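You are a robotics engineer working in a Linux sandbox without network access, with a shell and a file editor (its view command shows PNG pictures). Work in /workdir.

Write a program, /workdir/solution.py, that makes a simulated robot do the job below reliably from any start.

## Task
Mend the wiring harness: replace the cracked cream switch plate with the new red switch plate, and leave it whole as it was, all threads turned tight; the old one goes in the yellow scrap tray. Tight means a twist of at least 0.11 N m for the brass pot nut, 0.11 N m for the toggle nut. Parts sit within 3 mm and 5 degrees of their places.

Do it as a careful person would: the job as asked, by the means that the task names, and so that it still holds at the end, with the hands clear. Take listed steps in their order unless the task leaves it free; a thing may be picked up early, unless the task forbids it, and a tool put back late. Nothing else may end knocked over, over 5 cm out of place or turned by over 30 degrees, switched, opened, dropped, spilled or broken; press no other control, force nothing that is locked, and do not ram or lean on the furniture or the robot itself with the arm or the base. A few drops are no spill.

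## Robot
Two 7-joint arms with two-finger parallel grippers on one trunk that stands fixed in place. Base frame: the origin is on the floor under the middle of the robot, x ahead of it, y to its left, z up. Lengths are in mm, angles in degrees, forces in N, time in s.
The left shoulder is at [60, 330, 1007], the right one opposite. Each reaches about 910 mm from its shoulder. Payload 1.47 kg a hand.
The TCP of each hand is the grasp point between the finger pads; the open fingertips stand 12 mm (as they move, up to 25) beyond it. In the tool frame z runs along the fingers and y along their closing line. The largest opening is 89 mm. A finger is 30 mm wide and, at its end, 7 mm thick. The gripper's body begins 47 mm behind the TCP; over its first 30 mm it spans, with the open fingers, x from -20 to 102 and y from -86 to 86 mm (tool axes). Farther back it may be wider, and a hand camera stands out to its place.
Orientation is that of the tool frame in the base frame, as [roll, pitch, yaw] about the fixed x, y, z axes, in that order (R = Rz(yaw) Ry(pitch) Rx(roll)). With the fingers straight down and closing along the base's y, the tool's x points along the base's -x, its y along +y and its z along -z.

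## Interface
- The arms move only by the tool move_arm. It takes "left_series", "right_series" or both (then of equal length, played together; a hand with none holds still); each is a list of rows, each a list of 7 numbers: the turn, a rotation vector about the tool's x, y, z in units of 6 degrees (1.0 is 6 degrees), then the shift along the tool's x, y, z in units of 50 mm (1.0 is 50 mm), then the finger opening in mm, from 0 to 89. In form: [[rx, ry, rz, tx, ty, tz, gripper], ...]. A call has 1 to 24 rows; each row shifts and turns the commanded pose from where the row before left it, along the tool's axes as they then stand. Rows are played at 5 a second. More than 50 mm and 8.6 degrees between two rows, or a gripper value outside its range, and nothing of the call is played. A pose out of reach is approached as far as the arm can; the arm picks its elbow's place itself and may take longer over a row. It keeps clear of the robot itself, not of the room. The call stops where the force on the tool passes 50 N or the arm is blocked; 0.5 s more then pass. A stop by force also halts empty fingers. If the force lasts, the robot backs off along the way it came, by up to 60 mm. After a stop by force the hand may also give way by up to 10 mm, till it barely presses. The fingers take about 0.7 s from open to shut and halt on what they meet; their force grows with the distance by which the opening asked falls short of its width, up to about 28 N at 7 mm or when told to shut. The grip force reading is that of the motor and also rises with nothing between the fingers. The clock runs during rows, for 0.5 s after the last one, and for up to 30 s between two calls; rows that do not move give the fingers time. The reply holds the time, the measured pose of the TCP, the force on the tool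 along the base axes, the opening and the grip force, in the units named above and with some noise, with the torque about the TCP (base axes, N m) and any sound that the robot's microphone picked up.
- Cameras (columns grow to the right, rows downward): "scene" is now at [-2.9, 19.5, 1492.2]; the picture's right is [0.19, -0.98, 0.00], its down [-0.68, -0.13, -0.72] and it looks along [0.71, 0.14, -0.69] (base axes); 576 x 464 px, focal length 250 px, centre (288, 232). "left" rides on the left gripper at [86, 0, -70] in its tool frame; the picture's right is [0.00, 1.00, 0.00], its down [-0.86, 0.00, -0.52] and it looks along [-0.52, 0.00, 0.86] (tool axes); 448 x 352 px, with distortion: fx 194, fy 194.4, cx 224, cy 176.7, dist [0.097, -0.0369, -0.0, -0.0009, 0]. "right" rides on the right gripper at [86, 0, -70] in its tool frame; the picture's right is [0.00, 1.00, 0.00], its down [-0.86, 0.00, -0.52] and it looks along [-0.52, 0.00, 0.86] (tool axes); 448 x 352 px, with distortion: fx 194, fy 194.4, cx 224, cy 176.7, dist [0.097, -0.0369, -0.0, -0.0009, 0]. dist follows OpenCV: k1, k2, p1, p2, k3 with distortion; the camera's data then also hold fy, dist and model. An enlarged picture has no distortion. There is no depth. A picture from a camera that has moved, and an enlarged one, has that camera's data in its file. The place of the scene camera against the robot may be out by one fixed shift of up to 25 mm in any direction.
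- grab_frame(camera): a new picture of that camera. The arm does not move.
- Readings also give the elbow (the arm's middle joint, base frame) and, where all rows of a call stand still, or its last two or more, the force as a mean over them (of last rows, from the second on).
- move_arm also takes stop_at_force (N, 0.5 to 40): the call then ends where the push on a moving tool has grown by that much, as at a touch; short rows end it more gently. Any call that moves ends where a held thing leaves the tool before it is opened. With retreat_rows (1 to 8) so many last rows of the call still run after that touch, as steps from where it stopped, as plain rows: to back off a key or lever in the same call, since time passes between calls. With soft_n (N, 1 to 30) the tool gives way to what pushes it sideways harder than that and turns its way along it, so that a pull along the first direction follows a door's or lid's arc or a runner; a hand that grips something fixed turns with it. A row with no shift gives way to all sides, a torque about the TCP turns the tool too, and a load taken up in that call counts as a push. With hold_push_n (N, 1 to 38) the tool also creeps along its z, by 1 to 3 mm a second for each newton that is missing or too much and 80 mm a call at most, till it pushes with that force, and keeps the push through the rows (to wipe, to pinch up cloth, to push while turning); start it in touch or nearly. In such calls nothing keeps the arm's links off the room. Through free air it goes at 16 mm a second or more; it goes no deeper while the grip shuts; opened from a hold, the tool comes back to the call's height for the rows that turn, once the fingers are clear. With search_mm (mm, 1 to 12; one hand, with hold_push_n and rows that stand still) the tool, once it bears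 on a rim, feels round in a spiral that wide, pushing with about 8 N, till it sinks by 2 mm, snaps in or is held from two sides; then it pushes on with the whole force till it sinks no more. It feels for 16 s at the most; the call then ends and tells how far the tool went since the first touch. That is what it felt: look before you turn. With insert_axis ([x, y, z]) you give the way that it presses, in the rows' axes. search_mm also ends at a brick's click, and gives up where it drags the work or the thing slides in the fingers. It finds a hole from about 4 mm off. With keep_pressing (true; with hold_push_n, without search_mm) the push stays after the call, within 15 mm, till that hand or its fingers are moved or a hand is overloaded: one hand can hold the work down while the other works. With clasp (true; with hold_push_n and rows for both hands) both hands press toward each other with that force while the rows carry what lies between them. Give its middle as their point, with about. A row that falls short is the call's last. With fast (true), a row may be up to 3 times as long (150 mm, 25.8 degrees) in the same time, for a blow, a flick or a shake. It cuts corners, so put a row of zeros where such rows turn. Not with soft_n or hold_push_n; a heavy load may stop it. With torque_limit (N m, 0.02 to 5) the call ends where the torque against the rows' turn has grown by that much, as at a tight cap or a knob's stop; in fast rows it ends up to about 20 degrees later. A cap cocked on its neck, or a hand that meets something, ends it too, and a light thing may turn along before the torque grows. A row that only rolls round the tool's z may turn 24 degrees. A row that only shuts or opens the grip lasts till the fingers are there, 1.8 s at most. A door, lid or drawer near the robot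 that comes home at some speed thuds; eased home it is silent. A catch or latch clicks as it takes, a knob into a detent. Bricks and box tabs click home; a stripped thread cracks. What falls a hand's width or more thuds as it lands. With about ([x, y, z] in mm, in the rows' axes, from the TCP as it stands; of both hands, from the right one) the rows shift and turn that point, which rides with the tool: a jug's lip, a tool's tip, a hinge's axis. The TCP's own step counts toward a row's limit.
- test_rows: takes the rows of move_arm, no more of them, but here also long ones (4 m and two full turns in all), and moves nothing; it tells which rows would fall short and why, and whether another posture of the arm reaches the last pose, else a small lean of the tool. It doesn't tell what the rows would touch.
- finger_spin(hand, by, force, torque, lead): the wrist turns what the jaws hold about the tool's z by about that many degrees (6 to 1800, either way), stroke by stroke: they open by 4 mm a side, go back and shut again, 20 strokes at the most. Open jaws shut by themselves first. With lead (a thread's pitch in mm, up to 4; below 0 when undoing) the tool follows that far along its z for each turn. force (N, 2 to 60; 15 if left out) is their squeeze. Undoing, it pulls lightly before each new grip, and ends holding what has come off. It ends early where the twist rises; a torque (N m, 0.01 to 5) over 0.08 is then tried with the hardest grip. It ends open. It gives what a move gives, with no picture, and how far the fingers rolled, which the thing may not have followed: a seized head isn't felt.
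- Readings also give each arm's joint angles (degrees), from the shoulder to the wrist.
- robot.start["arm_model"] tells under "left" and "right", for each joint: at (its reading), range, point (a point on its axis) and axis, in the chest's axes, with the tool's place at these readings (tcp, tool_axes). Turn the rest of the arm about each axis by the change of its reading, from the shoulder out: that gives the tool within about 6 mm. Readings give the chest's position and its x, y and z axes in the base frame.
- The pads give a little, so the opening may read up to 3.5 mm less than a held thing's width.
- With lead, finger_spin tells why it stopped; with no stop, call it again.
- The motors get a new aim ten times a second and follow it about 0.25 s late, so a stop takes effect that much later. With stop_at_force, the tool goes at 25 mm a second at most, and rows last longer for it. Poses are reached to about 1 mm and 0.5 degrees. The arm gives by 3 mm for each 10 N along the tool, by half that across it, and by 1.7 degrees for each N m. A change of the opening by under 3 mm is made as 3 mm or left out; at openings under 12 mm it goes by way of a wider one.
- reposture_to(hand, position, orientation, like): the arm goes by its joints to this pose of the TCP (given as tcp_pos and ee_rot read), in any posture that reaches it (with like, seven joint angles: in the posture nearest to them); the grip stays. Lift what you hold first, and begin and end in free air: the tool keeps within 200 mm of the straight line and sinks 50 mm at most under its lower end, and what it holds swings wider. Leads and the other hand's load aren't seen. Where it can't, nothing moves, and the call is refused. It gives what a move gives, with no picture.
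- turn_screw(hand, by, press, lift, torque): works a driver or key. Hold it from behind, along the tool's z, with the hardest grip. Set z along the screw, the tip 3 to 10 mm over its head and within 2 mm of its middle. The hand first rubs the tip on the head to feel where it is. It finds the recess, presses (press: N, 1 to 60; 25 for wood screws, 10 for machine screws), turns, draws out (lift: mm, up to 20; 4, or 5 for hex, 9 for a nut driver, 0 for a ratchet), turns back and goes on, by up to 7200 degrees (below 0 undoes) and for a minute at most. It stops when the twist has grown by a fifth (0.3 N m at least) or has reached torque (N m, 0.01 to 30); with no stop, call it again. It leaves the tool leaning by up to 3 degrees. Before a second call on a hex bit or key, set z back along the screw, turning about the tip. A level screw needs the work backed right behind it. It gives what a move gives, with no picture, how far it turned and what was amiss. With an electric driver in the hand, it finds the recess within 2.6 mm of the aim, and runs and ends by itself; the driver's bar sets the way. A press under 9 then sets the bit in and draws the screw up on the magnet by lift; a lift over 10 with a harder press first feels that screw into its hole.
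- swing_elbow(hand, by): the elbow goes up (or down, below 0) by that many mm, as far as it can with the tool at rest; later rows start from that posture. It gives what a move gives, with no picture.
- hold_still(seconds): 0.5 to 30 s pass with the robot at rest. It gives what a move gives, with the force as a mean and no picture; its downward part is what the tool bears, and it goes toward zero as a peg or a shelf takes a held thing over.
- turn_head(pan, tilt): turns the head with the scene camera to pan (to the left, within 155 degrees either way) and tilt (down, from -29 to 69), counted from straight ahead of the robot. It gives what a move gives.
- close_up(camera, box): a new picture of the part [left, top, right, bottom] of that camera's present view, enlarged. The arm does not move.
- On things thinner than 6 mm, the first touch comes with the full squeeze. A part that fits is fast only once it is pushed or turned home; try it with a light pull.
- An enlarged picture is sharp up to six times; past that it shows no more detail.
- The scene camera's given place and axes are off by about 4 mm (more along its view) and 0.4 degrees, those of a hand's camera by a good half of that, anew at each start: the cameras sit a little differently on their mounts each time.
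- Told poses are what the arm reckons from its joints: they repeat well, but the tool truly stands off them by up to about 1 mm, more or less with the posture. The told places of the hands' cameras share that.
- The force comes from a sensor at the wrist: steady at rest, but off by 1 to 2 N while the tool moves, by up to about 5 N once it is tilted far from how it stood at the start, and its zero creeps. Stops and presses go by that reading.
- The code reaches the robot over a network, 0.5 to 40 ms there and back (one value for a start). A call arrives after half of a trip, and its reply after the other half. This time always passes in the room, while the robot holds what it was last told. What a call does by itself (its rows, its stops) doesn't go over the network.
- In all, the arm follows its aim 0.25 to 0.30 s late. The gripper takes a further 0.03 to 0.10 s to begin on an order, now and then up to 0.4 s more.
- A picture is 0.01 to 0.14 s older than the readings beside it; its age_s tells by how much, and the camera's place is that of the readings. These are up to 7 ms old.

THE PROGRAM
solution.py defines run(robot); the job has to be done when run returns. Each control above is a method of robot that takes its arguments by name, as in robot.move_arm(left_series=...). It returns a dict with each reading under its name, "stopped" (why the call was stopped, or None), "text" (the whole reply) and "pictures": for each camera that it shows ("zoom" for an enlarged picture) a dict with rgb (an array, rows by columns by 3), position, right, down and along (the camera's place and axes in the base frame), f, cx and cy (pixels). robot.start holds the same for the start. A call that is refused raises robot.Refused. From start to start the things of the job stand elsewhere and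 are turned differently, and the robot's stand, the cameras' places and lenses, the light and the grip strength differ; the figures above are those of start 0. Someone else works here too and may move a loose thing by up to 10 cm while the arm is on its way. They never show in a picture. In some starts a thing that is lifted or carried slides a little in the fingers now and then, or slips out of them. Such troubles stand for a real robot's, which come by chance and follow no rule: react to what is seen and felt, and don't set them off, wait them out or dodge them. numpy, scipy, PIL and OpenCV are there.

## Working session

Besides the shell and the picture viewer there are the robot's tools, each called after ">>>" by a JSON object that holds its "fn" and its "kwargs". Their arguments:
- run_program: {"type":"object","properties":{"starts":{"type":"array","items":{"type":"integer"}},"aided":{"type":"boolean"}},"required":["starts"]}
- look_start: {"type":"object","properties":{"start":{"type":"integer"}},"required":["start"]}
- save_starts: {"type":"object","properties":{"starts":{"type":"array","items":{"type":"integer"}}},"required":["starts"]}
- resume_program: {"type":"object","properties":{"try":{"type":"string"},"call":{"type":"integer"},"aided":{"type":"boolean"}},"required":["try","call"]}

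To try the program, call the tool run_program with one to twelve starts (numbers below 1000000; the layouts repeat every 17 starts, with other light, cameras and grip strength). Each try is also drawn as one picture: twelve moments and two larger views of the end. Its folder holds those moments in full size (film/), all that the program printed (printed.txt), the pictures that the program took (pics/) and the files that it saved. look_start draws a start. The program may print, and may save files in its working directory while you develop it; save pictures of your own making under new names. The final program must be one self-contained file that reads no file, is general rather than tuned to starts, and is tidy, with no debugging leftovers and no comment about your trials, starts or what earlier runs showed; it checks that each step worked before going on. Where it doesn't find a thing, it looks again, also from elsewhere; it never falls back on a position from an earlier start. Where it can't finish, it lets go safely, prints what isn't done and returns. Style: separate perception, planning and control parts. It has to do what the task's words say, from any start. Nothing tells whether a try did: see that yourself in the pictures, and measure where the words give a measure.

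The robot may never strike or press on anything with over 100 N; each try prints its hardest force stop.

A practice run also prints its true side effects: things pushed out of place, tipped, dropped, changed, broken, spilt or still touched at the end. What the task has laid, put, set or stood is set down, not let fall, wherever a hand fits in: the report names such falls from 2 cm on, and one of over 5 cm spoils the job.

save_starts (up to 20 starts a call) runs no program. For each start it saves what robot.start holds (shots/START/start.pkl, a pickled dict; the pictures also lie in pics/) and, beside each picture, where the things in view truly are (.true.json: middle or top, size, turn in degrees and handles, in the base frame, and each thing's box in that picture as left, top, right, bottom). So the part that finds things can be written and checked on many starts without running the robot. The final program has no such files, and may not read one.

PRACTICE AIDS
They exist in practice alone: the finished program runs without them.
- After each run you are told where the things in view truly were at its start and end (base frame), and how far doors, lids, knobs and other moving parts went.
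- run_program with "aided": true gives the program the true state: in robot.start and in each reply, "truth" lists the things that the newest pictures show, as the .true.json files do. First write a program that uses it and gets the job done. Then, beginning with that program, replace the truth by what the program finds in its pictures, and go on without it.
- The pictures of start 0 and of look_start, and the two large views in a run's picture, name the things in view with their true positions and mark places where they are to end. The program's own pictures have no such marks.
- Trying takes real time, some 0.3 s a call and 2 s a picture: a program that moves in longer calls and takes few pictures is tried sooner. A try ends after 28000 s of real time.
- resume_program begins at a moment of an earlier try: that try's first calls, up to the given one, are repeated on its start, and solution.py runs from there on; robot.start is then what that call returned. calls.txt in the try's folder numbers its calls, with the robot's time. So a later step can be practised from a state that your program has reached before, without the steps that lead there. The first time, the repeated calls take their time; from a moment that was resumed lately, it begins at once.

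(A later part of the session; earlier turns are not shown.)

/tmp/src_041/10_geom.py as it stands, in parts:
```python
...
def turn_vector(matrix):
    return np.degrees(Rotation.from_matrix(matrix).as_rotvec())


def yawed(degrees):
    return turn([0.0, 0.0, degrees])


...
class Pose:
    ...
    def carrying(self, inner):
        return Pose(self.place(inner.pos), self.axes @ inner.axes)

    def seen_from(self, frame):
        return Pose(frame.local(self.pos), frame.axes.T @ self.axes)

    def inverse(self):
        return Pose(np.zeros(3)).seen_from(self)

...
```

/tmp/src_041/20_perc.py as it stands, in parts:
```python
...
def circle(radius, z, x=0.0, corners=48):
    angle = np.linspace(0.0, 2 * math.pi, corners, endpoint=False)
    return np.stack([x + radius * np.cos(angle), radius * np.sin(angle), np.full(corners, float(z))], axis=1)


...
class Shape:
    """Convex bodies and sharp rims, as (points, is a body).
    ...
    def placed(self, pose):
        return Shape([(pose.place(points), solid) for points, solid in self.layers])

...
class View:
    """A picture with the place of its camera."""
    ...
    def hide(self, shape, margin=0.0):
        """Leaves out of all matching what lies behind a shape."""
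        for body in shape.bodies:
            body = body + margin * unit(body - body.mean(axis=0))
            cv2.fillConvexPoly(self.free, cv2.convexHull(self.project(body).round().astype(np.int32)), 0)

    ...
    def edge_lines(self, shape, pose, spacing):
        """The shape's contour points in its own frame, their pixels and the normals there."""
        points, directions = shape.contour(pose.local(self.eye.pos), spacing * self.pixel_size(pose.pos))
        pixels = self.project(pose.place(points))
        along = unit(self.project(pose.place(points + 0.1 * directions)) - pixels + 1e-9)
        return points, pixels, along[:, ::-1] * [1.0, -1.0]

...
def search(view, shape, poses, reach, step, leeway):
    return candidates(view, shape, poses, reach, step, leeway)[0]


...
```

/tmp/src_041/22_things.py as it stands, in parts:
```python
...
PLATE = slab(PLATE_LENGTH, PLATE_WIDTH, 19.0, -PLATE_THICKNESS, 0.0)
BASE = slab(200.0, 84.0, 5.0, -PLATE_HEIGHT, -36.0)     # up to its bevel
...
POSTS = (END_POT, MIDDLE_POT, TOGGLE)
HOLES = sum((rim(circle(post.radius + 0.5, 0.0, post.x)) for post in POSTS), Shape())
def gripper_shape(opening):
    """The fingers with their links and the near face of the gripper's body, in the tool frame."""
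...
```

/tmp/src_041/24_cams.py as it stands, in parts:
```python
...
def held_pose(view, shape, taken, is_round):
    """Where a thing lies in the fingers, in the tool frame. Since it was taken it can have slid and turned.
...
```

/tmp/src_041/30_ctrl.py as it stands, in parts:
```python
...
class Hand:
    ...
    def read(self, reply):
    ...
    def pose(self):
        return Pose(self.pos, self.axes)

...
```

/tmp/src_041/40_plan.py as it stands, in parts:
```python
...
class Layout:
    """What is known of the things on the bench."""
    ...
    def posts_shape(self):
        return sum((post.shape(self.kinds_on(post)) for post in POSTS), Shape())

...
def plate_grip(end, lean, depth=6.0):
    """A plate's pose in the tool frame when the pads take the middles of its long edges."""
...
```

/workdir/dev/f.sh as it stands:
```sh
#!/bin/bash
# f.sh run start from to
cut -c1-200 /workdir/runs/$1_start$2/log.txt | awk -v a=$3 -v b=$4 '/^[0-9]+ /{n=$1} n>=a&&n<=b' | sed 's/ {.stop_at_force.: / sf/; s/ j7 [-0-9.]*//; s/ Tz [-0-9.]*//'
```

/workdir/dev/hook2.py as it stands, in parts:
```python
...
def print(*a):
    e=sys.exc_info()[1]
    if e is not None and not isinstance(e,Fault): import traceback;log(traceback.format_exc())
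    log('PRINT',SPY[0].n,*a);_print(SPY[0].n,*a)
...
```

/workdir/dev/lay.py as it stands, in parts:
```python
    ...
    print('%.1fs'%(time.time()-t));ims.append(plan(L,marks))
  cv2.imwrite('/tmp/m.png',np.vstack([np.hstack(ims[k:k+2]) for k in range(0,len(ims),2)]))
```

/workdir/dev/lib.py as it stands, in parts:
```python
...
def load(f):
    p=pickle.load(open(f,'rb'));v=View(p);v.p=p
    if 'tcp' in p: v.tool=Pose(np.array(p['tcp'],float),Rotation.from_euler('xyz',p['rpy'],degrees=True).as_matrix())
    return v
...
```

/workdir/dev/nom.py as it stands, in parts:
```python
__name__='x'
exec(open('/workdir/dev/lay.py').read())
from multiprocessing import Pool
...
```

```bash
cd /workdir; dev/f.sh 042 37 26 56 | cut -c1-175; python3 - <<'E'
import json
for k in (383,394,403,407,420,428,436,444):
    p=json.load(open('/workdir/runs/041_start37/pics/%d_zoom.json'%k));print(k,{a:b for a,b in p.items() if a in('position','right','along','age_s')})
E
ls runs/041_start37; ls runs/041_start37/pics | head -5
```

```text
26 l4  t595 [660.9, 44.7, 1015.6] [179.9, -0.1, -93.7] F [0.6, -0.1, 0.0] op 88.7 0.1
27 l reposture_to  t596 [661.0, 43.8, 1016.7] [179.9, -0.1, -93.7] F [0.8, 0.1, 0.0] op 88.7 0.1
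28 pic left
  SEE sight_plate find_oblong [709.6   18.59 916.56] yaw 87.1 [ 0.72 -0.06 -0.  ] q0.93
29 l7  t598 [710.0, 24.5, 1007.5] [179.8, -44.3, -92.7] F [0.6, 0.0, 0.0] op 48.5 0.1
30 l9 sf5.0} t601 [709.4, 24.7, 961.8] [179.8, -44.2, -92.7] F [0.7, 0.0, 0.1] op 48.5 0.1
31 pic left
  SEE pick_plate search [706.71  16.45 917.46] yaw 86.7 [-0.06  0.   -0.  ] q0.94
32 l2  t602 [707.2, 22.3, 961.8] [179.8, -44.9, -93.2] F [0.8, 0.1, -0.1] op 48.5 0.0
33 l reposture_to  t603 [707.2, 22.3, 961.8] [179.9, -44.9, -93.3] F [0.8, 0.1, 0.0] op 48.5 0.1
34 l6 sf3.0} t604 [707.2, 22.2, 946.9] [179.8, -44.9, -93.2] F [0.4, 0.1, 0.2] op 48.5 0.1
35 l9 sf2.0} t607 [707.3, 23.1, 937.8] [179.8, -44.9, -93.2] F [0.3, -0.1, -0.1] op 48.5 0.0
36 l1  t608 [707.3, 22.4, 938.4] [179.9, -44.9, -93.3] F [0.4, 0.0, 0.0] op 38.1 28.2
     TRUTH swipla[708,17,916]/-94/0
37 l6 sf8.0} t610 [707.5, 22.4, 950.0] [179.9, -44.9, -93.3] F [0.4, -0.2, -0.3] op 38.1 27.8
     TRUTH swipla[708,17,928]/-94/0
38 l1 sf8.0} t611 [707.4, 22.4, 949.7] [179.9, -44.9, -93.3] F [0.4, -0.3, -0.3] op 38.1 27.8
39 l6 sf8.0} t613 [706.9, 22.2, 961.6] [179.9, -44.9, -93.3] F [0.5, -0.1, -0.6] op 38.1 27.3
     TRUTH swipla[707,17,940]/-94/0
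40 l12 sf8.0} t616 [707.3, 22.2, 1018.3] [179.9, -44.9, -93.2] F [0.6, -0.3, -0.5] op 38.1 28.0
     TRUTH swipla[708,17,996]/-94/0
41 l6  t618 [546.9, 35.7, 1017.7] [-179.9, -45.0, -90.1] F [0.3, -0.5, -0.2] op 38.1 27.6
     TRUTH swipla[549,30,998]/-90/0
42 pic left
  SEE look held_pose [-10.45   0.59  19.81] yaw -179.6 [  0.04 -44.9   -0.28] q0.93
  SEE sight_holder_past_plate search [586.39  -9.68 944.  ] yaw 90.1 [0. 0. 0.] q0.78
43 l3  t620 [586.5, -3.2, 1017.8] [179.9, -45.0, -89.6] F [0.3, 0.1, 0.1] op 38.1 28.2
     TRUTH swipla[589,-9,997]/-90/0
44 l reposture_to  t621 [586.5, -3.2, 1016.7] [179.9, -45.0, -89.6] F [0.3, 0.0, -0.2] op 38.1 27.8
     TRUTH swipla[589,-9,996]/-90/0
45 l13 sf3.0} t624 [586.7, -3.3, 980.2] [179.9, -45.0, -89.6] F [0.5, -0.1, 0.1] op 38.1 28.0
     TRUTH swipla[589,-9,960]/-90/0
46 pic left
  SEE sight_stems search [587.33 -10.95 944.  ] yaw 90.0 [0. 0. 0.] q0.79
47 l2  t625 [587.6, -4.1, 980.4] [179.9, -45.0, -89.6] F [0.4, -0.2, 0.0] op 38.1 27.4
     TRUTH swipla[590,-9,960]/-90/0
48 l2  t626 [587.7, -3.9, 980.3] [179.9, -45.0, -89.6] F [0.5, -0.2, 0.0] op 38.1 27.6
49 l2  t627 [587.7, -3.9, 980.3] [179.9, -45.0, -89.6] F [0.5, -0.2, -0.1] op 38.1 27.4
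50 l2  t628 [588.9, -5.2, 980.2] [179.9, -45.0, -89.6] F [0.4, -0.1, -0.2] op 38.1 28.2
     TRUTH swipla[591,-10,960]/-90/0
51 l17 sf2.0} t630 [588.5, -4.5, 975.9] [179.9, -45.0, -89.6] F [0.4, 0.1, 0.8] op 38.1 27.7
     >> stopped in row 7 (left hand): touch
     TRUTH swipla[591,-10,955]/-90/0
52 l3 {'hold_push_n': 4.0, 'search_mm': 2.0} t634 [587.0, -4.6, 964.2] [-179.8, -44.7, -89.8] F [1.1, -0.4, 0.8] op 38.1 27.9
     >> the left tool went since the first touch: [-1.7, -0.1, -11.9]
     >> stopped in row 3 (left hand): it sank and bears again, or is held from two sides
     TRUTH swipla[589,-10,943]/-90/0
53 l reposture_to  t635 [586.9, -4.6, 964.6] [-179.8, -44.8, -89.8] F [0.5, 0.0, 0.0] op 38.1 27.9
     TRUTH swipla[589,-10,944]/-90/0
54 l1  t636 [587.1, -4.6, 965.2] [179.6, -44.8, -89.8] F [0.4, -0.2, 0.4] op 46.4 0.0
     TRUTH swipla[589,-10,943]/-90/0
55 l3  t637 [587.0, -4.2, 994.6] [179.7, -44.8, -89.8] F [0.3, 0.0, 0.1] op 46.4 0.1
56 l2  t638 [586.8, -4.5, 1007.2] [179.7, -44.8, -89.8] F [0.5, -0.2, -0.2] op 46.4 0.1
383 {'position': [708.6, 13.5, 1072.9], 'right': [-0.9988, 0.0491, -0.0029], 'along': [-0.0081, -0.224, -0.9745], 'age_s': 0.025}
394 {'position': [545.9, 25.9, 1128.2], 'right': [-0.9999, -0.0125, -0.0067], 'along': [0.0095, -0.2404, -0.9707], 'age_s': 0.032}
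403 {'position': [543.7, 27.8, 1128.0], 'right': [-1.0, -0.006, -0.0079], 'along': [0.009, -0.2411, -0.9705], 'age_s': 0.046}
407 {'position': [586.4, -12.3, 1091.3], 'right': [-1.0, -0.0024, -0.0023], 'along': [0.0028, -0.2425, -0.9702], 'age_s': 0.04}
420 {'position': [545.5, 26.7, 1127.5], 'right': [-1.0, -0.0001, -0.001], 'along': [0.001, -0.2418, -0.9703], 'age_s': 0.055}
428 {'position': [544.1, 27.5, 1128.5], 'right': [-1.0, -0.0006, -0.0008], 'along': [0.001, -0.2416, -0.9703], 'age_s': 0.043}
436 {'position': [544.5, 27.8, 1127.6], 'right': [-1.0, -0.0059, -0.004], 'along': [0.0053, -0.2392, -0.9709], 'age_s': 0.045}
444 {'position': [544.0, 27.7, 1127.5], 'right': [-1.0, -0.0061, -0.0043], 'along': [0.0056, -0.2392, -0.9709], 'age_s': 0.027}
calls.txt
film
film.png
pics
printed.txt
solution.py
000_left.json
000_left.png
000_right.json
000_right.png
000_scene.json
```

```bash
cd /workdir; export OMP_NUM_THREADS=1; cat > /tmp/a37.py <<'E'
__name__='x'
exec(open('/workdir/dev/lay.py').read())
np.set_printoptions(precision=2)
d='/workdir/runs/041_start37/pics/'
def pic(k):
    f=glob.glob(d+'%03d_*.json'%k)[0];p=json.load(open(f));p['rgb']=cv2.imread(f[:-4]+'png')[...,::-1];return View(p)
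print(sorted(os.path.basename(f) for f in glob.glob(d+'3[3-9]*.png')))
fr=pic(0) if 0 else None
p=json.load(open(d+'000_left.json'));print({k:v for k,v in p.items()})
import pickle
q=pickle.load(open('/workdir/runs/042_start37/p0042.pkl','rb'));tool=Pose(np.array(q['tcp']),Rotation.from_euler('xyz',q['rpy'],degrees=True).as_matrix());mount=View(q).eye.seen_from(tool);print(mount.pos)
L=Layout()
for p_ in L.parts:p_.fitted=False
shape=BASE+L.posts_shape();ims=[]
for k in (383,394,403,407,420,428,436,444,453,461,469,478):
    v=pic(k);v.tool=v.eye.carrying(mount.inverse());v.hide(gripper_shape(38 if k>383 else 48).placed(v.tool))
    if k==383:
        m=search(v,PLATE+HOLES,[Pose(np.array([708,18,917.]),yawed(86))],6,1,[2,2,3,0.2,0.3,1]);print(k,v.tool.pos,m.pose.pos,m.pose.yaw,m.quality);continue
    g=plate_grip(180,45);g=max((plate_grip(e,45) for e in (0,180)),key=lambda g:v.tool.carrying(g).axes[1,0])
    st=v.tool.carrying(g)
    m=search(v,PLATE+HOLES,[st],8,0.7,[2,2,3,2,3,1]);h=held_pose(v,PLATE+HOLES,g,False)
    print(k,'tool',v.tool.pos,'free',m.pose.pos,'%.1f'%m.pose.yaw,turn_vector(m.pose.axes@yawed(-m.pose.yaw))[:2],'q%.2f'%m.quality,'held',v.tool.carrying(h.pose).pos,'%.1f q%.2f'%(v.tool.carrying(h.pose).yaw,h.quality),end=' ')
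    if k!=407: v.hide((PLATE).placed(m.pose))
    H=Pose(np.array([589,-10,944.]),yawed(90));sh=shape if k!=407 else sum((p.stem.placed(p.frame) for p in POSTS[:2]),Shape())
    m2=search(v,sh,[H],5,1,[1,1,0,0,0,.5]);print('holder',m2.pose.pos,'%.1f q%.2f'%(m2.pose.yaw,m2.quality))
    im=cv2.resize(v.rgb[...,::-1].astype(np.uint8),None,fx=2,fy=2,interpolation=cv2.INTER_CUBIC)
    for s,P in((PLATE+HOLES,v.tool.carrying(h.pose)),(sh,m2.pose)):
        for q in v.edge_lines(s,P,3)[1]: cv2.circle(im,(int((q[0]*2+.5)*16),int((q[1]*2+.5)*16)),12,(0,255,0),-1,cv2.LINE_AA,4)
    ims.append(im[:,200:700])
cv2.imwrite('/tmp/m.png',np.hstack([ims[0],ims[2],ims[4]]))
E
python3 /tmp/a37.py
```

```text
['336_zoom.png', '340_zoom.png', '346_zoom.png', '348_zoom.png', '350_zoom.png', '353_zoom.png', '366_zoom.png', '376_zoom.png', '378_zoom.png', '383_zoom.png', '394_zoom.png']
{'position': [267.1, 168.4, 1302.1], 'right': [-0.002, 1.0, -0.0013], 'down': [0.8523, 0.0024, 0.523], 'along': [0.523, -0.0, -0.8523], 'f': 194.0, 'cx': 224.0, 'cy': 176.7, 'fy': 194.4, 'dist': [0.097, -0.0369, -0.0, -0.0009, 0], 'model': 'radial', 'age_s': 0.036}
[ 85.28   0.36 -70.71]
383 [709.85  25.55 962.79] [703.75  17.55 920.14] 86.76147443578402 0.9499389538138469
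394 tool [ 546.84   36.16 1017.89] free [543.98  29.78 997.07] 90.3 [-1.59 -0.46] q0.93 held [543.96  28.66 997.25] 90.5 q0.87 holder [584.62 -10.02 944.  ] 90.0 q0.80
403 tool [ 544.84   37.98 1017.69] free [541.92  31.7  996.68] 90.0 [-1.84 -0.35] q0.93 held [541.89  30.53 997.06] 90.2 q0.86 holder [584.34 -10.   944.  ] 90.0 q0.78
407 tool [586.96  -2.28 980.97] free [583.48  -8.87 961.75] 90.3 [-1.24  0.24] q0.88 held [583.64  -8.84 960.34] 90.2 q0.87 holder [584.25 -11.28 944.  ] 90.0 q0.74
420 tool [ 545.94   36.79 1017.18] free [542.82  30.38 996.36] 89.7 [-1.57 -0.06] q0.93 held [542.8   29.29 996.56] 89.8 q0.87 holder [584.67 -10.1  944.  ] 89.9 q0.80
428 tool [ 544.53   37.62 1018.19] free [541.36  31.19 997.08] 89.7 [-1.81 -0.13] q0.93 held [541.29  30.06 997.57] 89.9 q0.87 holder [584.68  -9.8  944.  ] 90.0 q0.77
436 tool [ 545.22   38.19 1017.31] free [542.23  31.87 996.24] 90.0 [-1.63 -0.12] q0.93 held [542.17  30.76 996.67] 90.2 q0.87 holder [584.59 -10.2  944.  ] 90.0 q0.78
444 tool [ 544.75   38.09 1017.21] free [541.74  31.83 996.34] 90.0 [-1.61 -0.24] q0.93 held [541.73  30.61 996.57] 90.2 q0.87 holder [584.55 -10.06 944.  ] 90.0 q0.78
453 tool [ 545.01   37.69 1018.3 ] free [542.06  31.44 997.34] 89.9 [-1.78 -0.15] q0.93 held [542.02  30.21 997.66] 90.2 q0.87 holder [584.55 -10.09 944.  ] 89.9 q0.80
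461 tool [ 544.58   37.5  1017.61] free [541.6   31.23 996.61] 90.0 [-1.75 -0.26] q0.94 held [541.54  30.   996.96] 90.2 q0.87 holder [584.53 -10.12 944.  ] 89.9 q0.80
469 tool [ 544.35   37.74 1017.61] free [541.34  31.43 996.53] 90.1 [-1.71 -0.17] q0.94 held [541.3   30.2  996.96] 90.2 q0.86 holder [584.51 -10.11 944.  ] 90.0 q0.80
478 tool [ 544.8    38.02 1017.41] free [541.8   31.69 996.5 ] 90.1 [-1.56 -0.28] q0.93 held [541.77  30.5  996.77] 90.2 q0.86 holder [584.54 -10.2  944.  ] 90.0 q0.79
```

View /tmp/m.png

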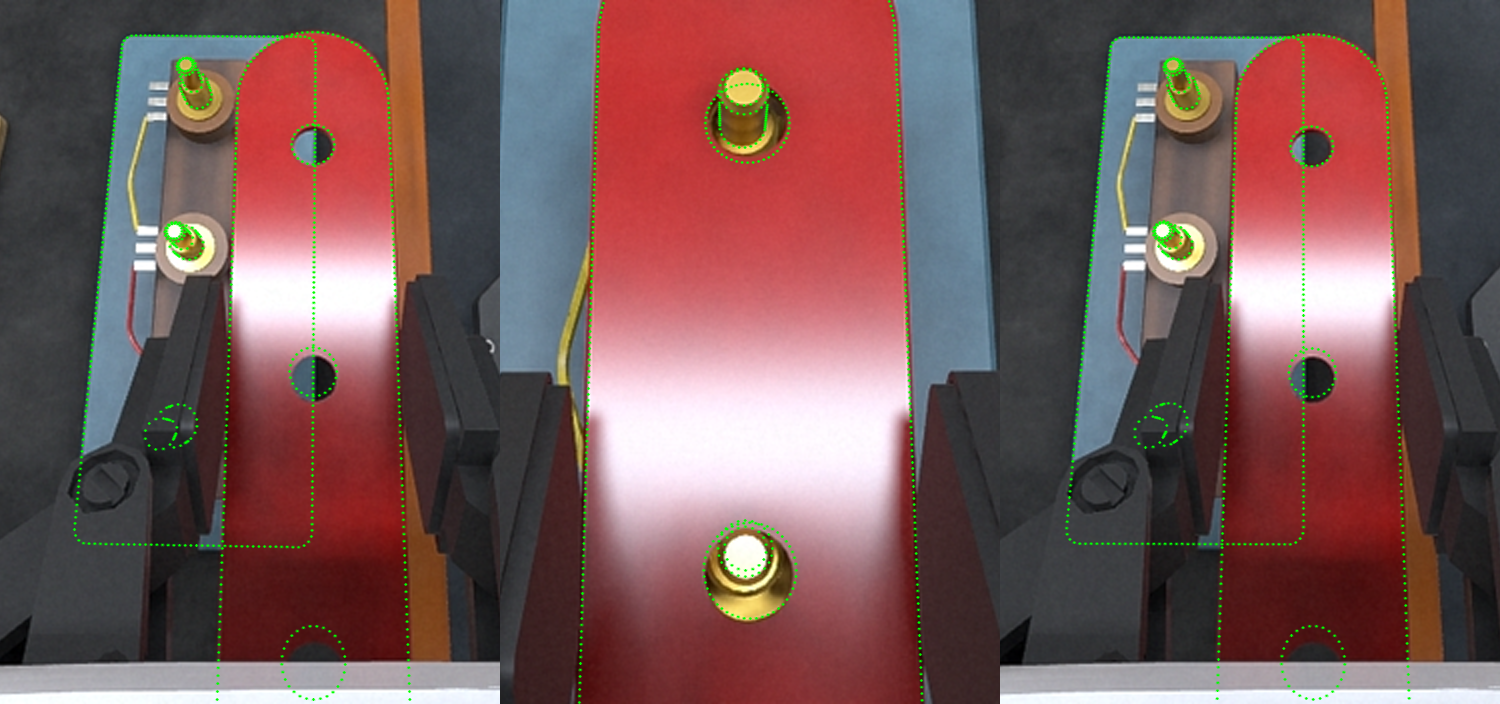

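```bash
cd /workdir; grep -c "SEE sight_stems" runs/*/log.txt | grep -v ":0" | tr '\n' ' '; grep -n "def loadc" -A8 dev/lib.py; for d in $(grep -l "SEE sight_stems" runs/*/log.txt); do echo -n "$(echo $d | cut -d/ -f2) "; grep -a -A22 "SEE sight_stems" $d | grep -a -m1 "went since" | cut -c1-100; echo; done | grep went
```

```text
runs/025_start18/log.txt:1 runs/025_start19/log.txt:1 runs/025_start21/log.txt:1 runs/025_start22/log.txt:1 runs/025_start24/log.txt:1 runs/025_start9/log.txt:1 runs/029_start26/log.txt:1 runs/029_start28/log.txt:1 runs/029_start29/log.txt:1 runs/029_start30/log.txt:1 runs/034_start29/log.txt:1 runs/042_start37/log.txt:1 33:def loadc(d,n):
34-    v=load('%s/p%04d.pkl'%(d,n));e=pickle.load(open('%s/e%04d.pkl'%(d,n),'rb'))
35-    v.eye=Pose(*e['eye'])
36-    if e['tool']: v.tool=Pose(*e['tool'])
37-    v.free=np.unpackbits(e['free'])[:v.free.size].reshape(v.free.shape)
38-    v.n=n;v.d=d
39-    return v
40-def sees(d,who):
41-    out=[];n=None
025_start19      >> the right tool went since the first touch: [0.1, 1.0, 0.3]
025_start21      >> the right tool went since the first touch: [-1.5, -0.4, -8.5]
025_start22      >> the right tool went since the first touch: [0.7, 0.2, -5.3]
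025_start24      >> the right tool went since the first touch: [-0.7, 0.0, -0.3]
025_start9      >> the right tool went since the first touch: [-0.8, -0.4, -11.7]
029_start26      >> the right tool went since the first touch: [-0.4, -1.1, -12.7]
029_start28      >> the left tool went since the first touch: [0.0, -0.2, -11.3]
029_start29      >> the left tool went since the first touch: [0.0, -0.5, 0.0]
029_start30      >> the right tool went since the first touch: [-1.6, -0.8, -9.6]
034_start29      >> the right tool went since the first touch: [-0.5, -1.4, -11.8]
042_start37      >> the left tool went since the first touch: [-1.7, -0.1, -11.9]
```

```bash
cd /workdir; ls; ls dev src; cat dev/build.sh; wc -l src/*.py
```

```text
__pycache__
dev
pics
runs
shots
solution.py
src
start0
tab.py
dev:
base.py
build.sh
e1.py
e10.py
e11.py
e12.py
e13.py
e14.py
e15.py
e2.py
e3.py
e4.py
e5.py
e6.py
e7.py
e8.py
e9.py
ed.py
f.sh
fitp.py
flip.py
held.py
hook.py
hook2.py
im.py
inj.py
lay.py
lib.py
lint.py
loc.py
mock.py
mont.py
nom.py
old_30_ctrl.py
pinj.py
pm.py
reach.py
rec.py
s.sh
t1.py
tw.py
vm.py
wide.py

src:
00_head.py
10_geom.py
20_perc.py
22_things.py
24_cams.py
30_ctrl.py
40_plan.py
42_job.py
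#!/bin/bash
# usage: dev/build.sh [extra...]   dev build with logging;  dev/build.sh final  = clean build
cd /workdir
if [ "$1" = final ]; then cat src/*.py > solution.py; else cat src/*.py dev/hook.py dev/hook2.py "$@" > solution.py; fi
python3 -m py_compile solution.py
   19 src/00_head.py
  128 src/10_geom.py
  291 src/20_perc.py
  127 src/22_things.py
  191 src/24_cams.py
  267 src/30_ctrl.py
  296 src/40_plan.py
  636 src/42_job.py
 1955 total
```

```bash
cd /workdir; cat src/00_head.py src/10_geom.py src/20_perc.py
```

```text
"""Replaces the cracked switch plate of a wiring harness with the new one.

Lengths are in mm, angles in degrees, forces in N, torques in N m; places are in the robot's base frame.
The file has four parts: geometry, perception, control and planning.
"""
import itertools
import math
from dataclasses import dataclass, field

import cv2
import numpy as np
from scipy import ndimage
from scipy.spatial import ConvexHull
from scipy.spatial.transform import Rotation


class Fault(Exception):
    """A step did not work."""


# ======================================================================================================
# Geometry
# ======================================================================================================

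UP = np.array([0.0, 0.0, 1.0])
SHOULDERS = {"left": np.array([60.0, 330.0, 1007.0]), "right": np.array([60.0, -330.0, 1007.0])}
ARM_LENGTH = 649.0                  # shoulder to wrist centre, stretched
WRIST_BACK, WRIST_SIDE = 247.0, 76.0  # wrist centre behind and beside the TCP
WIDE_OPEN = 89.0


def turn(vector):
    """The rotation matrix of a rotation vector in degrees."""
    return Rotation.from_rotvec(np.radians(vector)).as_matrix()


def turn_vector(matrix):
    return np.degrees(Rotation.from_matrix(matrix).as_rotvec())


def yawed(degrees):
    return turn([0.0, 0.0, degrees])


def wrap(degrees, period=360.0):
    return (degrees + period / 2) % period - period / 2


def unit(vector):
    return vector / np.linalg.norm(vector, axis=-1, keepdims=True)


def at(xy, z):
    return np.array([xy[0], xy[1], z], float)


def box(xs, ys, zs):
    return np.array(list(itertools.product(xs, ys, zs)), float)


def bearing(vector):
    return math.degrees(math.atan2(vector[1], vector[0]))


def tipped(heading, tilt):
    """Axes whose z leans toward a heading."""
    return yawed(heading) @ turn([0.0, tilt, 0.0])


def downward(heading, lean=0.0):
    """Tool axes with the fingers down and the camera looking along a heading, leant about the closing line."""
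    return tipped(heading, lean) @ np.diag([-1.0, 1.0, -1.0])


def heading_of(axes):
    return bearing(axes[:, 1]) - 90.0


def lean_of(axes):
    return math.degrees(math.asin(axes[2, 0]))


def tip_length(opening):
    """How far the fingertips stand beyond the TCP: the fingers swing on 55 mm links."""
    return math.sqrt(55.0 ** 2 - (opening / 2 - 9.0) ** 2) - 30.0


def reach_margin(side, position, axes):
    """How much farther the arm could stretch at this pose of the TCP."""
    wrist = position - WRIST_BACK * axes[:, 2] - SHOULDERS[side]
    along = wrist @ axes[:, 2]
    across = np.linalg.norm(wrist - along * axes[:, 2])
    return ARM_LENGTH - math.hypot(across - WRIST_SIDE, along)


def wrist_roll(side, position, heading):
    """About how far the wrist is rolled clockwise from the middle of its range."""
    return wrap(bearing(position - SHOULDERS[side]) - heading - 180.0)


def within_reach(side, position, axes, margin=15.0):
    """The position, drawn toward the shoulder as far as needed."""
    position = np.array(position, float)
    inward = unit(at(SHOULDERS[side] - position, 0.0))
    while reach_margin(side, position, axes) < margin:
        position += 2.0 * inward
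    return position


@dataclass
class Pose:
    pos: np.ndarray
    axes: np.ndarray = field(default_factory=lambda: np.eye(3))

    def place(self, points):
        """From the thing's own frame to the outer one."""
        return self.pos + np.asarray(points, float) @ self.axes.T

    def local(self, points):
        return (np.asarray(points, float) - self.pos) @ self.axes

    def carrying(self, inner):
        return Pose(self.place(inner.pos), self.axes @ inner.axes)

    def seen_from(self, frame):
        return Pose(frame.local(self.pos), frame.axes.T @ self.axes)

    def inverse(self):
        return Pose(np.zeros(3)).seen_from(self)

    def raised(self, height):
        return Pose(self.pos + height * UP, self.axes)

    def turned(self, degrees):
        return Pose(self.pos, self.axes @ yawed(degrees))

    def nudged(self, change):
        """Shifted and turned along and about its own axes."""
        return Pose(self.place(change[:3]), self.axes @ turn(change[3:]))

    @property
    def yaw(self):
        return bearing(self.axes[:, 0])

    @property
    def tilt(self):
        return math.degrees(math.acos(np.clip(self.axes[2, 2], -1.0, 1.0)))


# ======================================================================================================
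# Perception: matching shapes to the edges in a picture
# ======================================================================================================

FAINT = 6.0         # grey levels: weaker edges are more likely grain or shadows


def circle(radius, z, x=0.0, corners=48):
    angle = np.linspace(0.0, 2 * math.pi, corners, endpoint=False)
    return np.stack([x + radius * np.cos(angle), radius * np.sin(angle), np.full(corners, float(z))], axis=1)


def rounded_rectangle(length, width, radius, z):
    points = circle(radius, z) @ yawed(3.75).T
    points[:, :2] += np.sign(points[:, :2]) * [length / 2 - radius, width / 2 - radius]
    return points


def spaced(loop, spacing):
    """Evenly spaced points along a closed line, and its directions there."""
    sides = np.roll(loop, -1, axis=0) - loop
    ends = np.cumsum(np.linalg.norm(sides, axis=1))
    marks = np.linspace(0.0, ends[-1], max(16, int(ends[-1] / spacing)), endpoint=False)
    side = np.searchsorted(ends, marks, side="right")
    return loop[side] + sides[side] - unit(sides[side]) * (ends[side] - marks)[:, None], unit(sides[side])


@dataclass
class Shape:
    """Convex bodies and sharp rims, as (points, is a body).

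    A body hides what is listed before it. A rim shows from the side on which it runs anticlockwise.
    """
    layers: list = field(default_factory=list)

    def __add__(self, other):
        return Shape(self.layers + other.layers)

    def placed(self, pose):
        return Shape([(pose.place(points), solid) for points, solid in self.layers])

    @property
    def bodies(self):
        return [points for points, solid in self.layers if solid]

    @property
    def corners(self):
        return np.vstack([points for points, _ in self.layers])

    def gaps(self, points):
        """About how far each point lies outside the bodies."""
        planes = [ConvexHull(body).equations for body in self.bodies]
        return np.min([(points @ plane[:, :3].T + plane[:, 3]).max(axis=-1) for plane in planes], axis=0)

    def roofs(self):
        """Points round and over each body, at the height of its top."""
        points = []
        for body in self.bodies:
            hull = ConvexHull(body[:, :2])
            grid = box(*(np.arange(low, high, 5.0) for low, high in zip(hull.min_bound, hull.max_bound)), (1.0,))
            inside = grid[(grid @ hull.equations.T).max(axis=1) < 0]
            points.append(np.vstack([spaced(body[hull.vertices], 3.0)[0], inside]) * [1, 1, 0] + body[:, 2].max() * UP)
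        return np.vstack(points)

    def contour(self, eye, spacing):
        """Points along the edges that are seen from the eye, with their directions."""
        along = unit(self.corners.mean(axis=0) - eye)
        across = np.linalg.svd(along[None])[2][1:]
        flatten = lambda points: 1000 * (points - eye) @ across.T / ((points - eye) @ along)[:, None]
        points, directions = np.zeros((0, 3)), np.zeros((0, 3))
        for loop, solid in self.layers:
            if solid:
                loop = loop[cv2.convexHull(flatten(loop).astype(np.float32), returnPoints=False)[:, 0]]
                planes = ConvexHull(flatten(loop)).equations
                seen = (flatten(points) @ planes[:, :2].T + planes[:, 2]).max(axis=1) > 2.0
                points, directions = points[seen], directions[seen]
            elif unit(np.cross(loop[1] - loop[0], loop[2] - loop[1])) @ unit(eye - loop[0]) < 0.12:
                continue
            points, directions = map(np.vstack, zip((points, directions), spaced(loop, spacing)))
        return points, directions


def slab(length, width, radius, bottom, top):
    return Shape([(np.vstack([rounded_rectangle(length, width, radius, z) for z in (bottom, top)]), True)])


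def lathed(*profile):
    """A round body, from the (radius, height) corners of its profile."""
    return Shape([(np.vstack([circle(radius, z) for radius, z in profile]), True)])


def rim(points):
    return Shape([(points, False)])


class View:
    """A picture with the place of its camera."""

    def __init__(self, picture):
        self.rgb = np.asarray(picture["rgb"], np.float32)
        self.eye = Pose(np.array(picture["position"], float),
                        np.array([picture[name] for name in ("right", "down", "along")], float).T)
        self.focal, self.centre = picture["f"], np.array([picture["cx"], picture["cy"]], float) - 0.5
        self.size = np.array(self.rgb.shape[1::-1])
        self.free = np.pad(np.ones(self.size[::-1] - 4, np.uint8), 2)
        self.fields = {}

    def project(self, points):
        local = self.eye.local(points)
        return self.centre + self.focal * local[..., :2] / np.maximum(local[..., 2:], 1.0)

    def at_height(self, points, z):
        """Where things that show at these points stand if their height is known."""
        rays = points - self.eye.pos
        return self.eye.pos + rays * (z - self.eye.pos[2]) / rays[..., 2:]

    def pixel_size(self, point):
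        return max(self.eye.local(point)[2], 20.0) / self.focal

    def hide(self, shape, margin=0.0):
        """Leaves out of all matching what lies behind a shape."""
        for body in shape.bodies:
            body = body + margin * unit(body - body.mean(axis=0))
            cv2.fillConvexPoly(self.free, cv2.convexHull(self.project(body).round().astype(np.int32)), 0)

    def shows(self, pixels):
        index = np.clip(np.round(pixels), 0, self.size - 1).astype(int)
        return self.free[index[..., 1], index[..., 0]] > 0

    @staticmethod
    def sample(image, pixels):
        pixels = pixels.astype(np.float32)
        return cv2.remap(image, pixels[..., 0], pixels[..., 1], cv2.INTER_LINEAR)

    def tint(self, points):
        """How much redder and bluer than green the picture is at most of these points."""
        red, green, blue = np.log(self.sample(self.rgb, self.project(points)[None])[0] + 4).T
        return np.median(red - green), np.median(blue - green)

    def edge_lines(self, shape, pose, spacing):
        """The shape's contour points in its own frame, their pixels and the normals there."""
        points, directions = shape.contour(pose.local(self.eye.pos), spacing * self.pixel_size(pose.pos))
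        pixels = self.project(pose.place(points))
        along = unit(self.project(pose.place(points + 0.1 * directions)) - pixels + 1e-9)
        return points, pixels, along[:, ::-1] * [1.0, -1.0]

    def edge_field(self, blur, faint):
        """The direction of the edges as a doubled angle, of length near one on any clear edge.

        Edges with less contrast than the grain, or than faint grey levels, count for little.
        """
        if (blur, faint) not in self.fields:
            smooth = cv2.GaussianBlur(self.rgb, None, blur)
            dx, dy = cv2.Sobel(smooth, -1, 1, 0), cv2.Sobel(smooth, -1, 0, 1)
            xx, yy, xy = (dx * dx).sum(axis=2), (dy * dy).sum(axis=2), (dx * dy).sum(axis=2)
            texture = 6.0 * np.percentile(xx + yy, 35) + 30.0 * (1.0 + faint ** 2 / (blur ** 2 + 1.0))
            self.fields[blur, faint] = np.dstack([xx - yy, 2 * xy]) * (self.free / (xx + yy + texture))[..., None]
        return self.fields[blur, faint]

    def agreement(self, shape, pose, shifts, step=0.0, wary=False):
        """How well the edges run along a shape's contours, up to one, at each of some shifts that lie a step apart.

        A wary match, for a thing that may lie anywhere and anyhow, gives little for faint or straight edges.
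        """
        step /= self.pixel_size(pose.pos)
        points, _, normals = self.edge_lines(shape, pose, max(4.0, 1.2 * step) if step else 3.0)
        pixels = self.project(pose.place(points) + shifts[:, None])
        doubled = np.stack([normals[:, 0] ** 2 - normals[:, 1] ** 2, 2 * normals[:, 0] * normals[:, 1]], axis=-1)
        straight = wary * doubled.mean(axis=0)
        weights = 1.0 - doubled @ straight
        edges = self.edge_field(round(max(1.0, 0.4 * step) * 2) / 2, wary * FAINT)
        along = (self.sample(edges, pixels) * doubled).sum(axis=2) @ weights
        return along / np.maximum(self.shows(pixels) @ weights, 0.4 * weights.sum()) - 0.15 * straight @ straight

    def nearest_edges(self, pixels, normals, reach):
        """How far along each normal the nearest clear edge lies; NaN where there is none."""
        steps = np.arange(-reach - 1.0, reach + 1.01, 0.5)
        lines = pixels[:, None] + steps[:, None] * normals[:, None]
        aside = normals[:, None, ::-1] * [1.0, -1.0]
        smooth = cv2.GaussianBlur(self.rgb, None, 0.7)
        colours = sum(self.sample(smooth, lines + k * aside) for k in (-1.5, 0.0, 1.5)) / 3
        slope = np.linalg.norm(colours[:, 2:] - colours[:, :-2], axis=2)
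        before, here, after = slope[:, :-2], slope[:, 1:-1], slope[:, 2:]
        peaks = (here >= before) & (here > after) & (here > 1.5 + 0.02 * colours.mean(axis=(1, 2))[:, None])
        offsets = steps[2:-2] + 0.25 * (before - after) / np.minimum(before - 2 * here + after, -1e-6)
        merit = np.where(peaks, np.sqrt(here) * np.exp(-(steps[2:-2] / reach) ** 2), 0.0)
        best = merit.argmax(axis=1)
        return np.where(peaks.any(axis=1) & self.shows(pixels), offsets[np.arange(len(best)), best], np.nan)


@dataclass
class Match:
    pose: Pose
    quality: float


def rate(view, shape, pose, wary=False):
    return Match(pose, float(view.agreement(shape, pose, np.zeros((1, 3)), wary=wary)[0]))


def ranked(matches):
    return sorted(matches, key=lambda match: -match.quality)


def scan(view, shape, poses, reach, step, wary=False):
    """Slides a shape sideways round each of the poses, and returns the places where it matches well."""
    tiles = math.ceil(reach / (12 * step))
    middles = (2 * np.arange(tiles) + 1 - tiles) * reach / tiles
    ticks = step * np.arange(-round(reach / tiles / step), round(reach / tiles / step) + 1)
    shifts, matches = box(ticks, ticks, (0.0,)), []
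    for pose in (Pose(pose.pos + [x, y, 0.0], pose.axes) for pose in poses for x in middles for y in middles):
        agreement = view.agreement(shape, pose, shifts, step, wary)
        peaks = np.flatnonzero(agreement == ndimage.maximum_filter(agreement.reshape(len(ticks), -1), 5).ravel())
        matches += [Match(Pose(pose.pos + shifts[k], pose.axes), float(agreement[k]))
                    for k in peaks[np.argsort(-agreement[peaks])[:3]]]
    return ranked(matches)


def align(views, shape, poses, leeway, reach=5.0):
    """Finds the change that lays a shape's contours on the edges in several pictures.

    poses(change) gives the shape's pose for each view; leeway tells how large each part of the change may be.
    """
    leeway = np.asarray(leeway, float)
    change, ones = np.zeros(len(leeway)), np.eye(len(leeway))
    for width in (reach, reach, 0.6 * reach + 0.8, 2.5, 2.0, 2.0):
        varied = [poses((change + 0.01 * one) * leeway) for one in ones]
        offsets, slopes = [], []
        for k, (view, pose) in enumerate(zip(views, poses(change * leeway))):
            points, pixels, normals = view.edge_lines(shape, pose, 3.0)
            offsets.append(view.nearest_edges(pixels, normals, width))
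            slopes.append(np.stack([((view.project(other[k].place(points)) - pixels) * normals).sum(axis=1) / 0.01
                                    for other in varied], axis=1))
        found = np.isfinite(np.concatenate(offsets))
        offsets, slopes = np.concatenate(offsets)[found], np.vstack(slopes)[found]
        step = np.zeros(len(leeway))
        for scale in np.geomspace(0.6 * width, 0.25 * width, 5):
            weights = 0.5 / (1 + ((offsets - slopes @ step) / scale) ** 2) ** 2
            weighted = slopes.T * weights
            step = np.linalg.solve(weighted @ slopes + ones, weighted @ offsets - change)
        change += step
    return change * leeway


def fit(view, shape, pose, leeway, reach=5.0):
    """Corrects a pose that may be off by the leeway along and about its own axes."""
    return rate(view, shape, pose.nudged(align([view], shape, lambda change: [pose.nudged(change)], leeway, reach)))


def candidates(view, shape, poses, reach, step, leeway):
    """The best few matches within reach of any of the poses."""
    rough = scan(view, shape, poses, reach, step)[:6]
    pixels = float(np.clip(1.5 * step / view.pixel_size(poses[0].pos), 4.0, 10.0))
    return ranked(fit(view, shape, match.pose, leeway, pixels) for match in rough
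                  if match.quality >= rough[0].quality - 0.25)


def look_alikes(view, shape, poses, reach, step, most=8):
    """The best rough match at each of the places where something like the shape stands out."""
    places, found = [], []
    for match in scan(view, shape, poses, reach, step, wary=True):
        pixels = view.project(match.pose.place(shape.corners))
        middle, size = pixels.mean(axis=0), np.ptp(pixels, axis=0).max()
        if view.shows(pixels).mean() > 0.7 and all(np.linalg.norm(middle - place) > 0.7 * size for place in places):
            places.append(middle)
            found.append(match)
            if len(found) == most:
                break
    return found


def search(view, shape, poses, reach, step, leeway):
    return candidates(view, shape, poses, reach, step, leeway)[0]


def fit_to_all(views, shape, pose, leeway):
    pose = pose.nudged(align(views, shape, lambda change: [pose.nudged(change)] * len(views), leeway, 6.0))
    return Match(pose, float(np.mean([rate(view, shape, pose, wary=True).quality for view in views])))


def locate(views, shape, poses, line, leeway):
    """Finds a thing near a line of shifts in pictures from several sides, which together tell its height and tilt."""
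    ticks = np.arange(-3.0, 4.0)
    shifts = np.vstack([1.7 * box(ticks, ticks, (0.0,)) + shift for shift in line])
    for step in (1.7, 0.8):
        scores = np.array([sum(view.agreement(shape, pose, shifts, step, True) for view in views) for pose in poses])
        best = [Pose(poses[k].pos + shifts[scores[k].argmax()], poses[k].axes) for k in np.argsort(-scores.max(axis=1))]
        shifts = shifts[scores.max(axis=0).argmax()] + box(0.8 * ticks, 0.8 * ticks, 1.3 * ticks)
    return ranked(fit_to_all(views, shape, pose, leeway) for pose in best[:8])[0]
```

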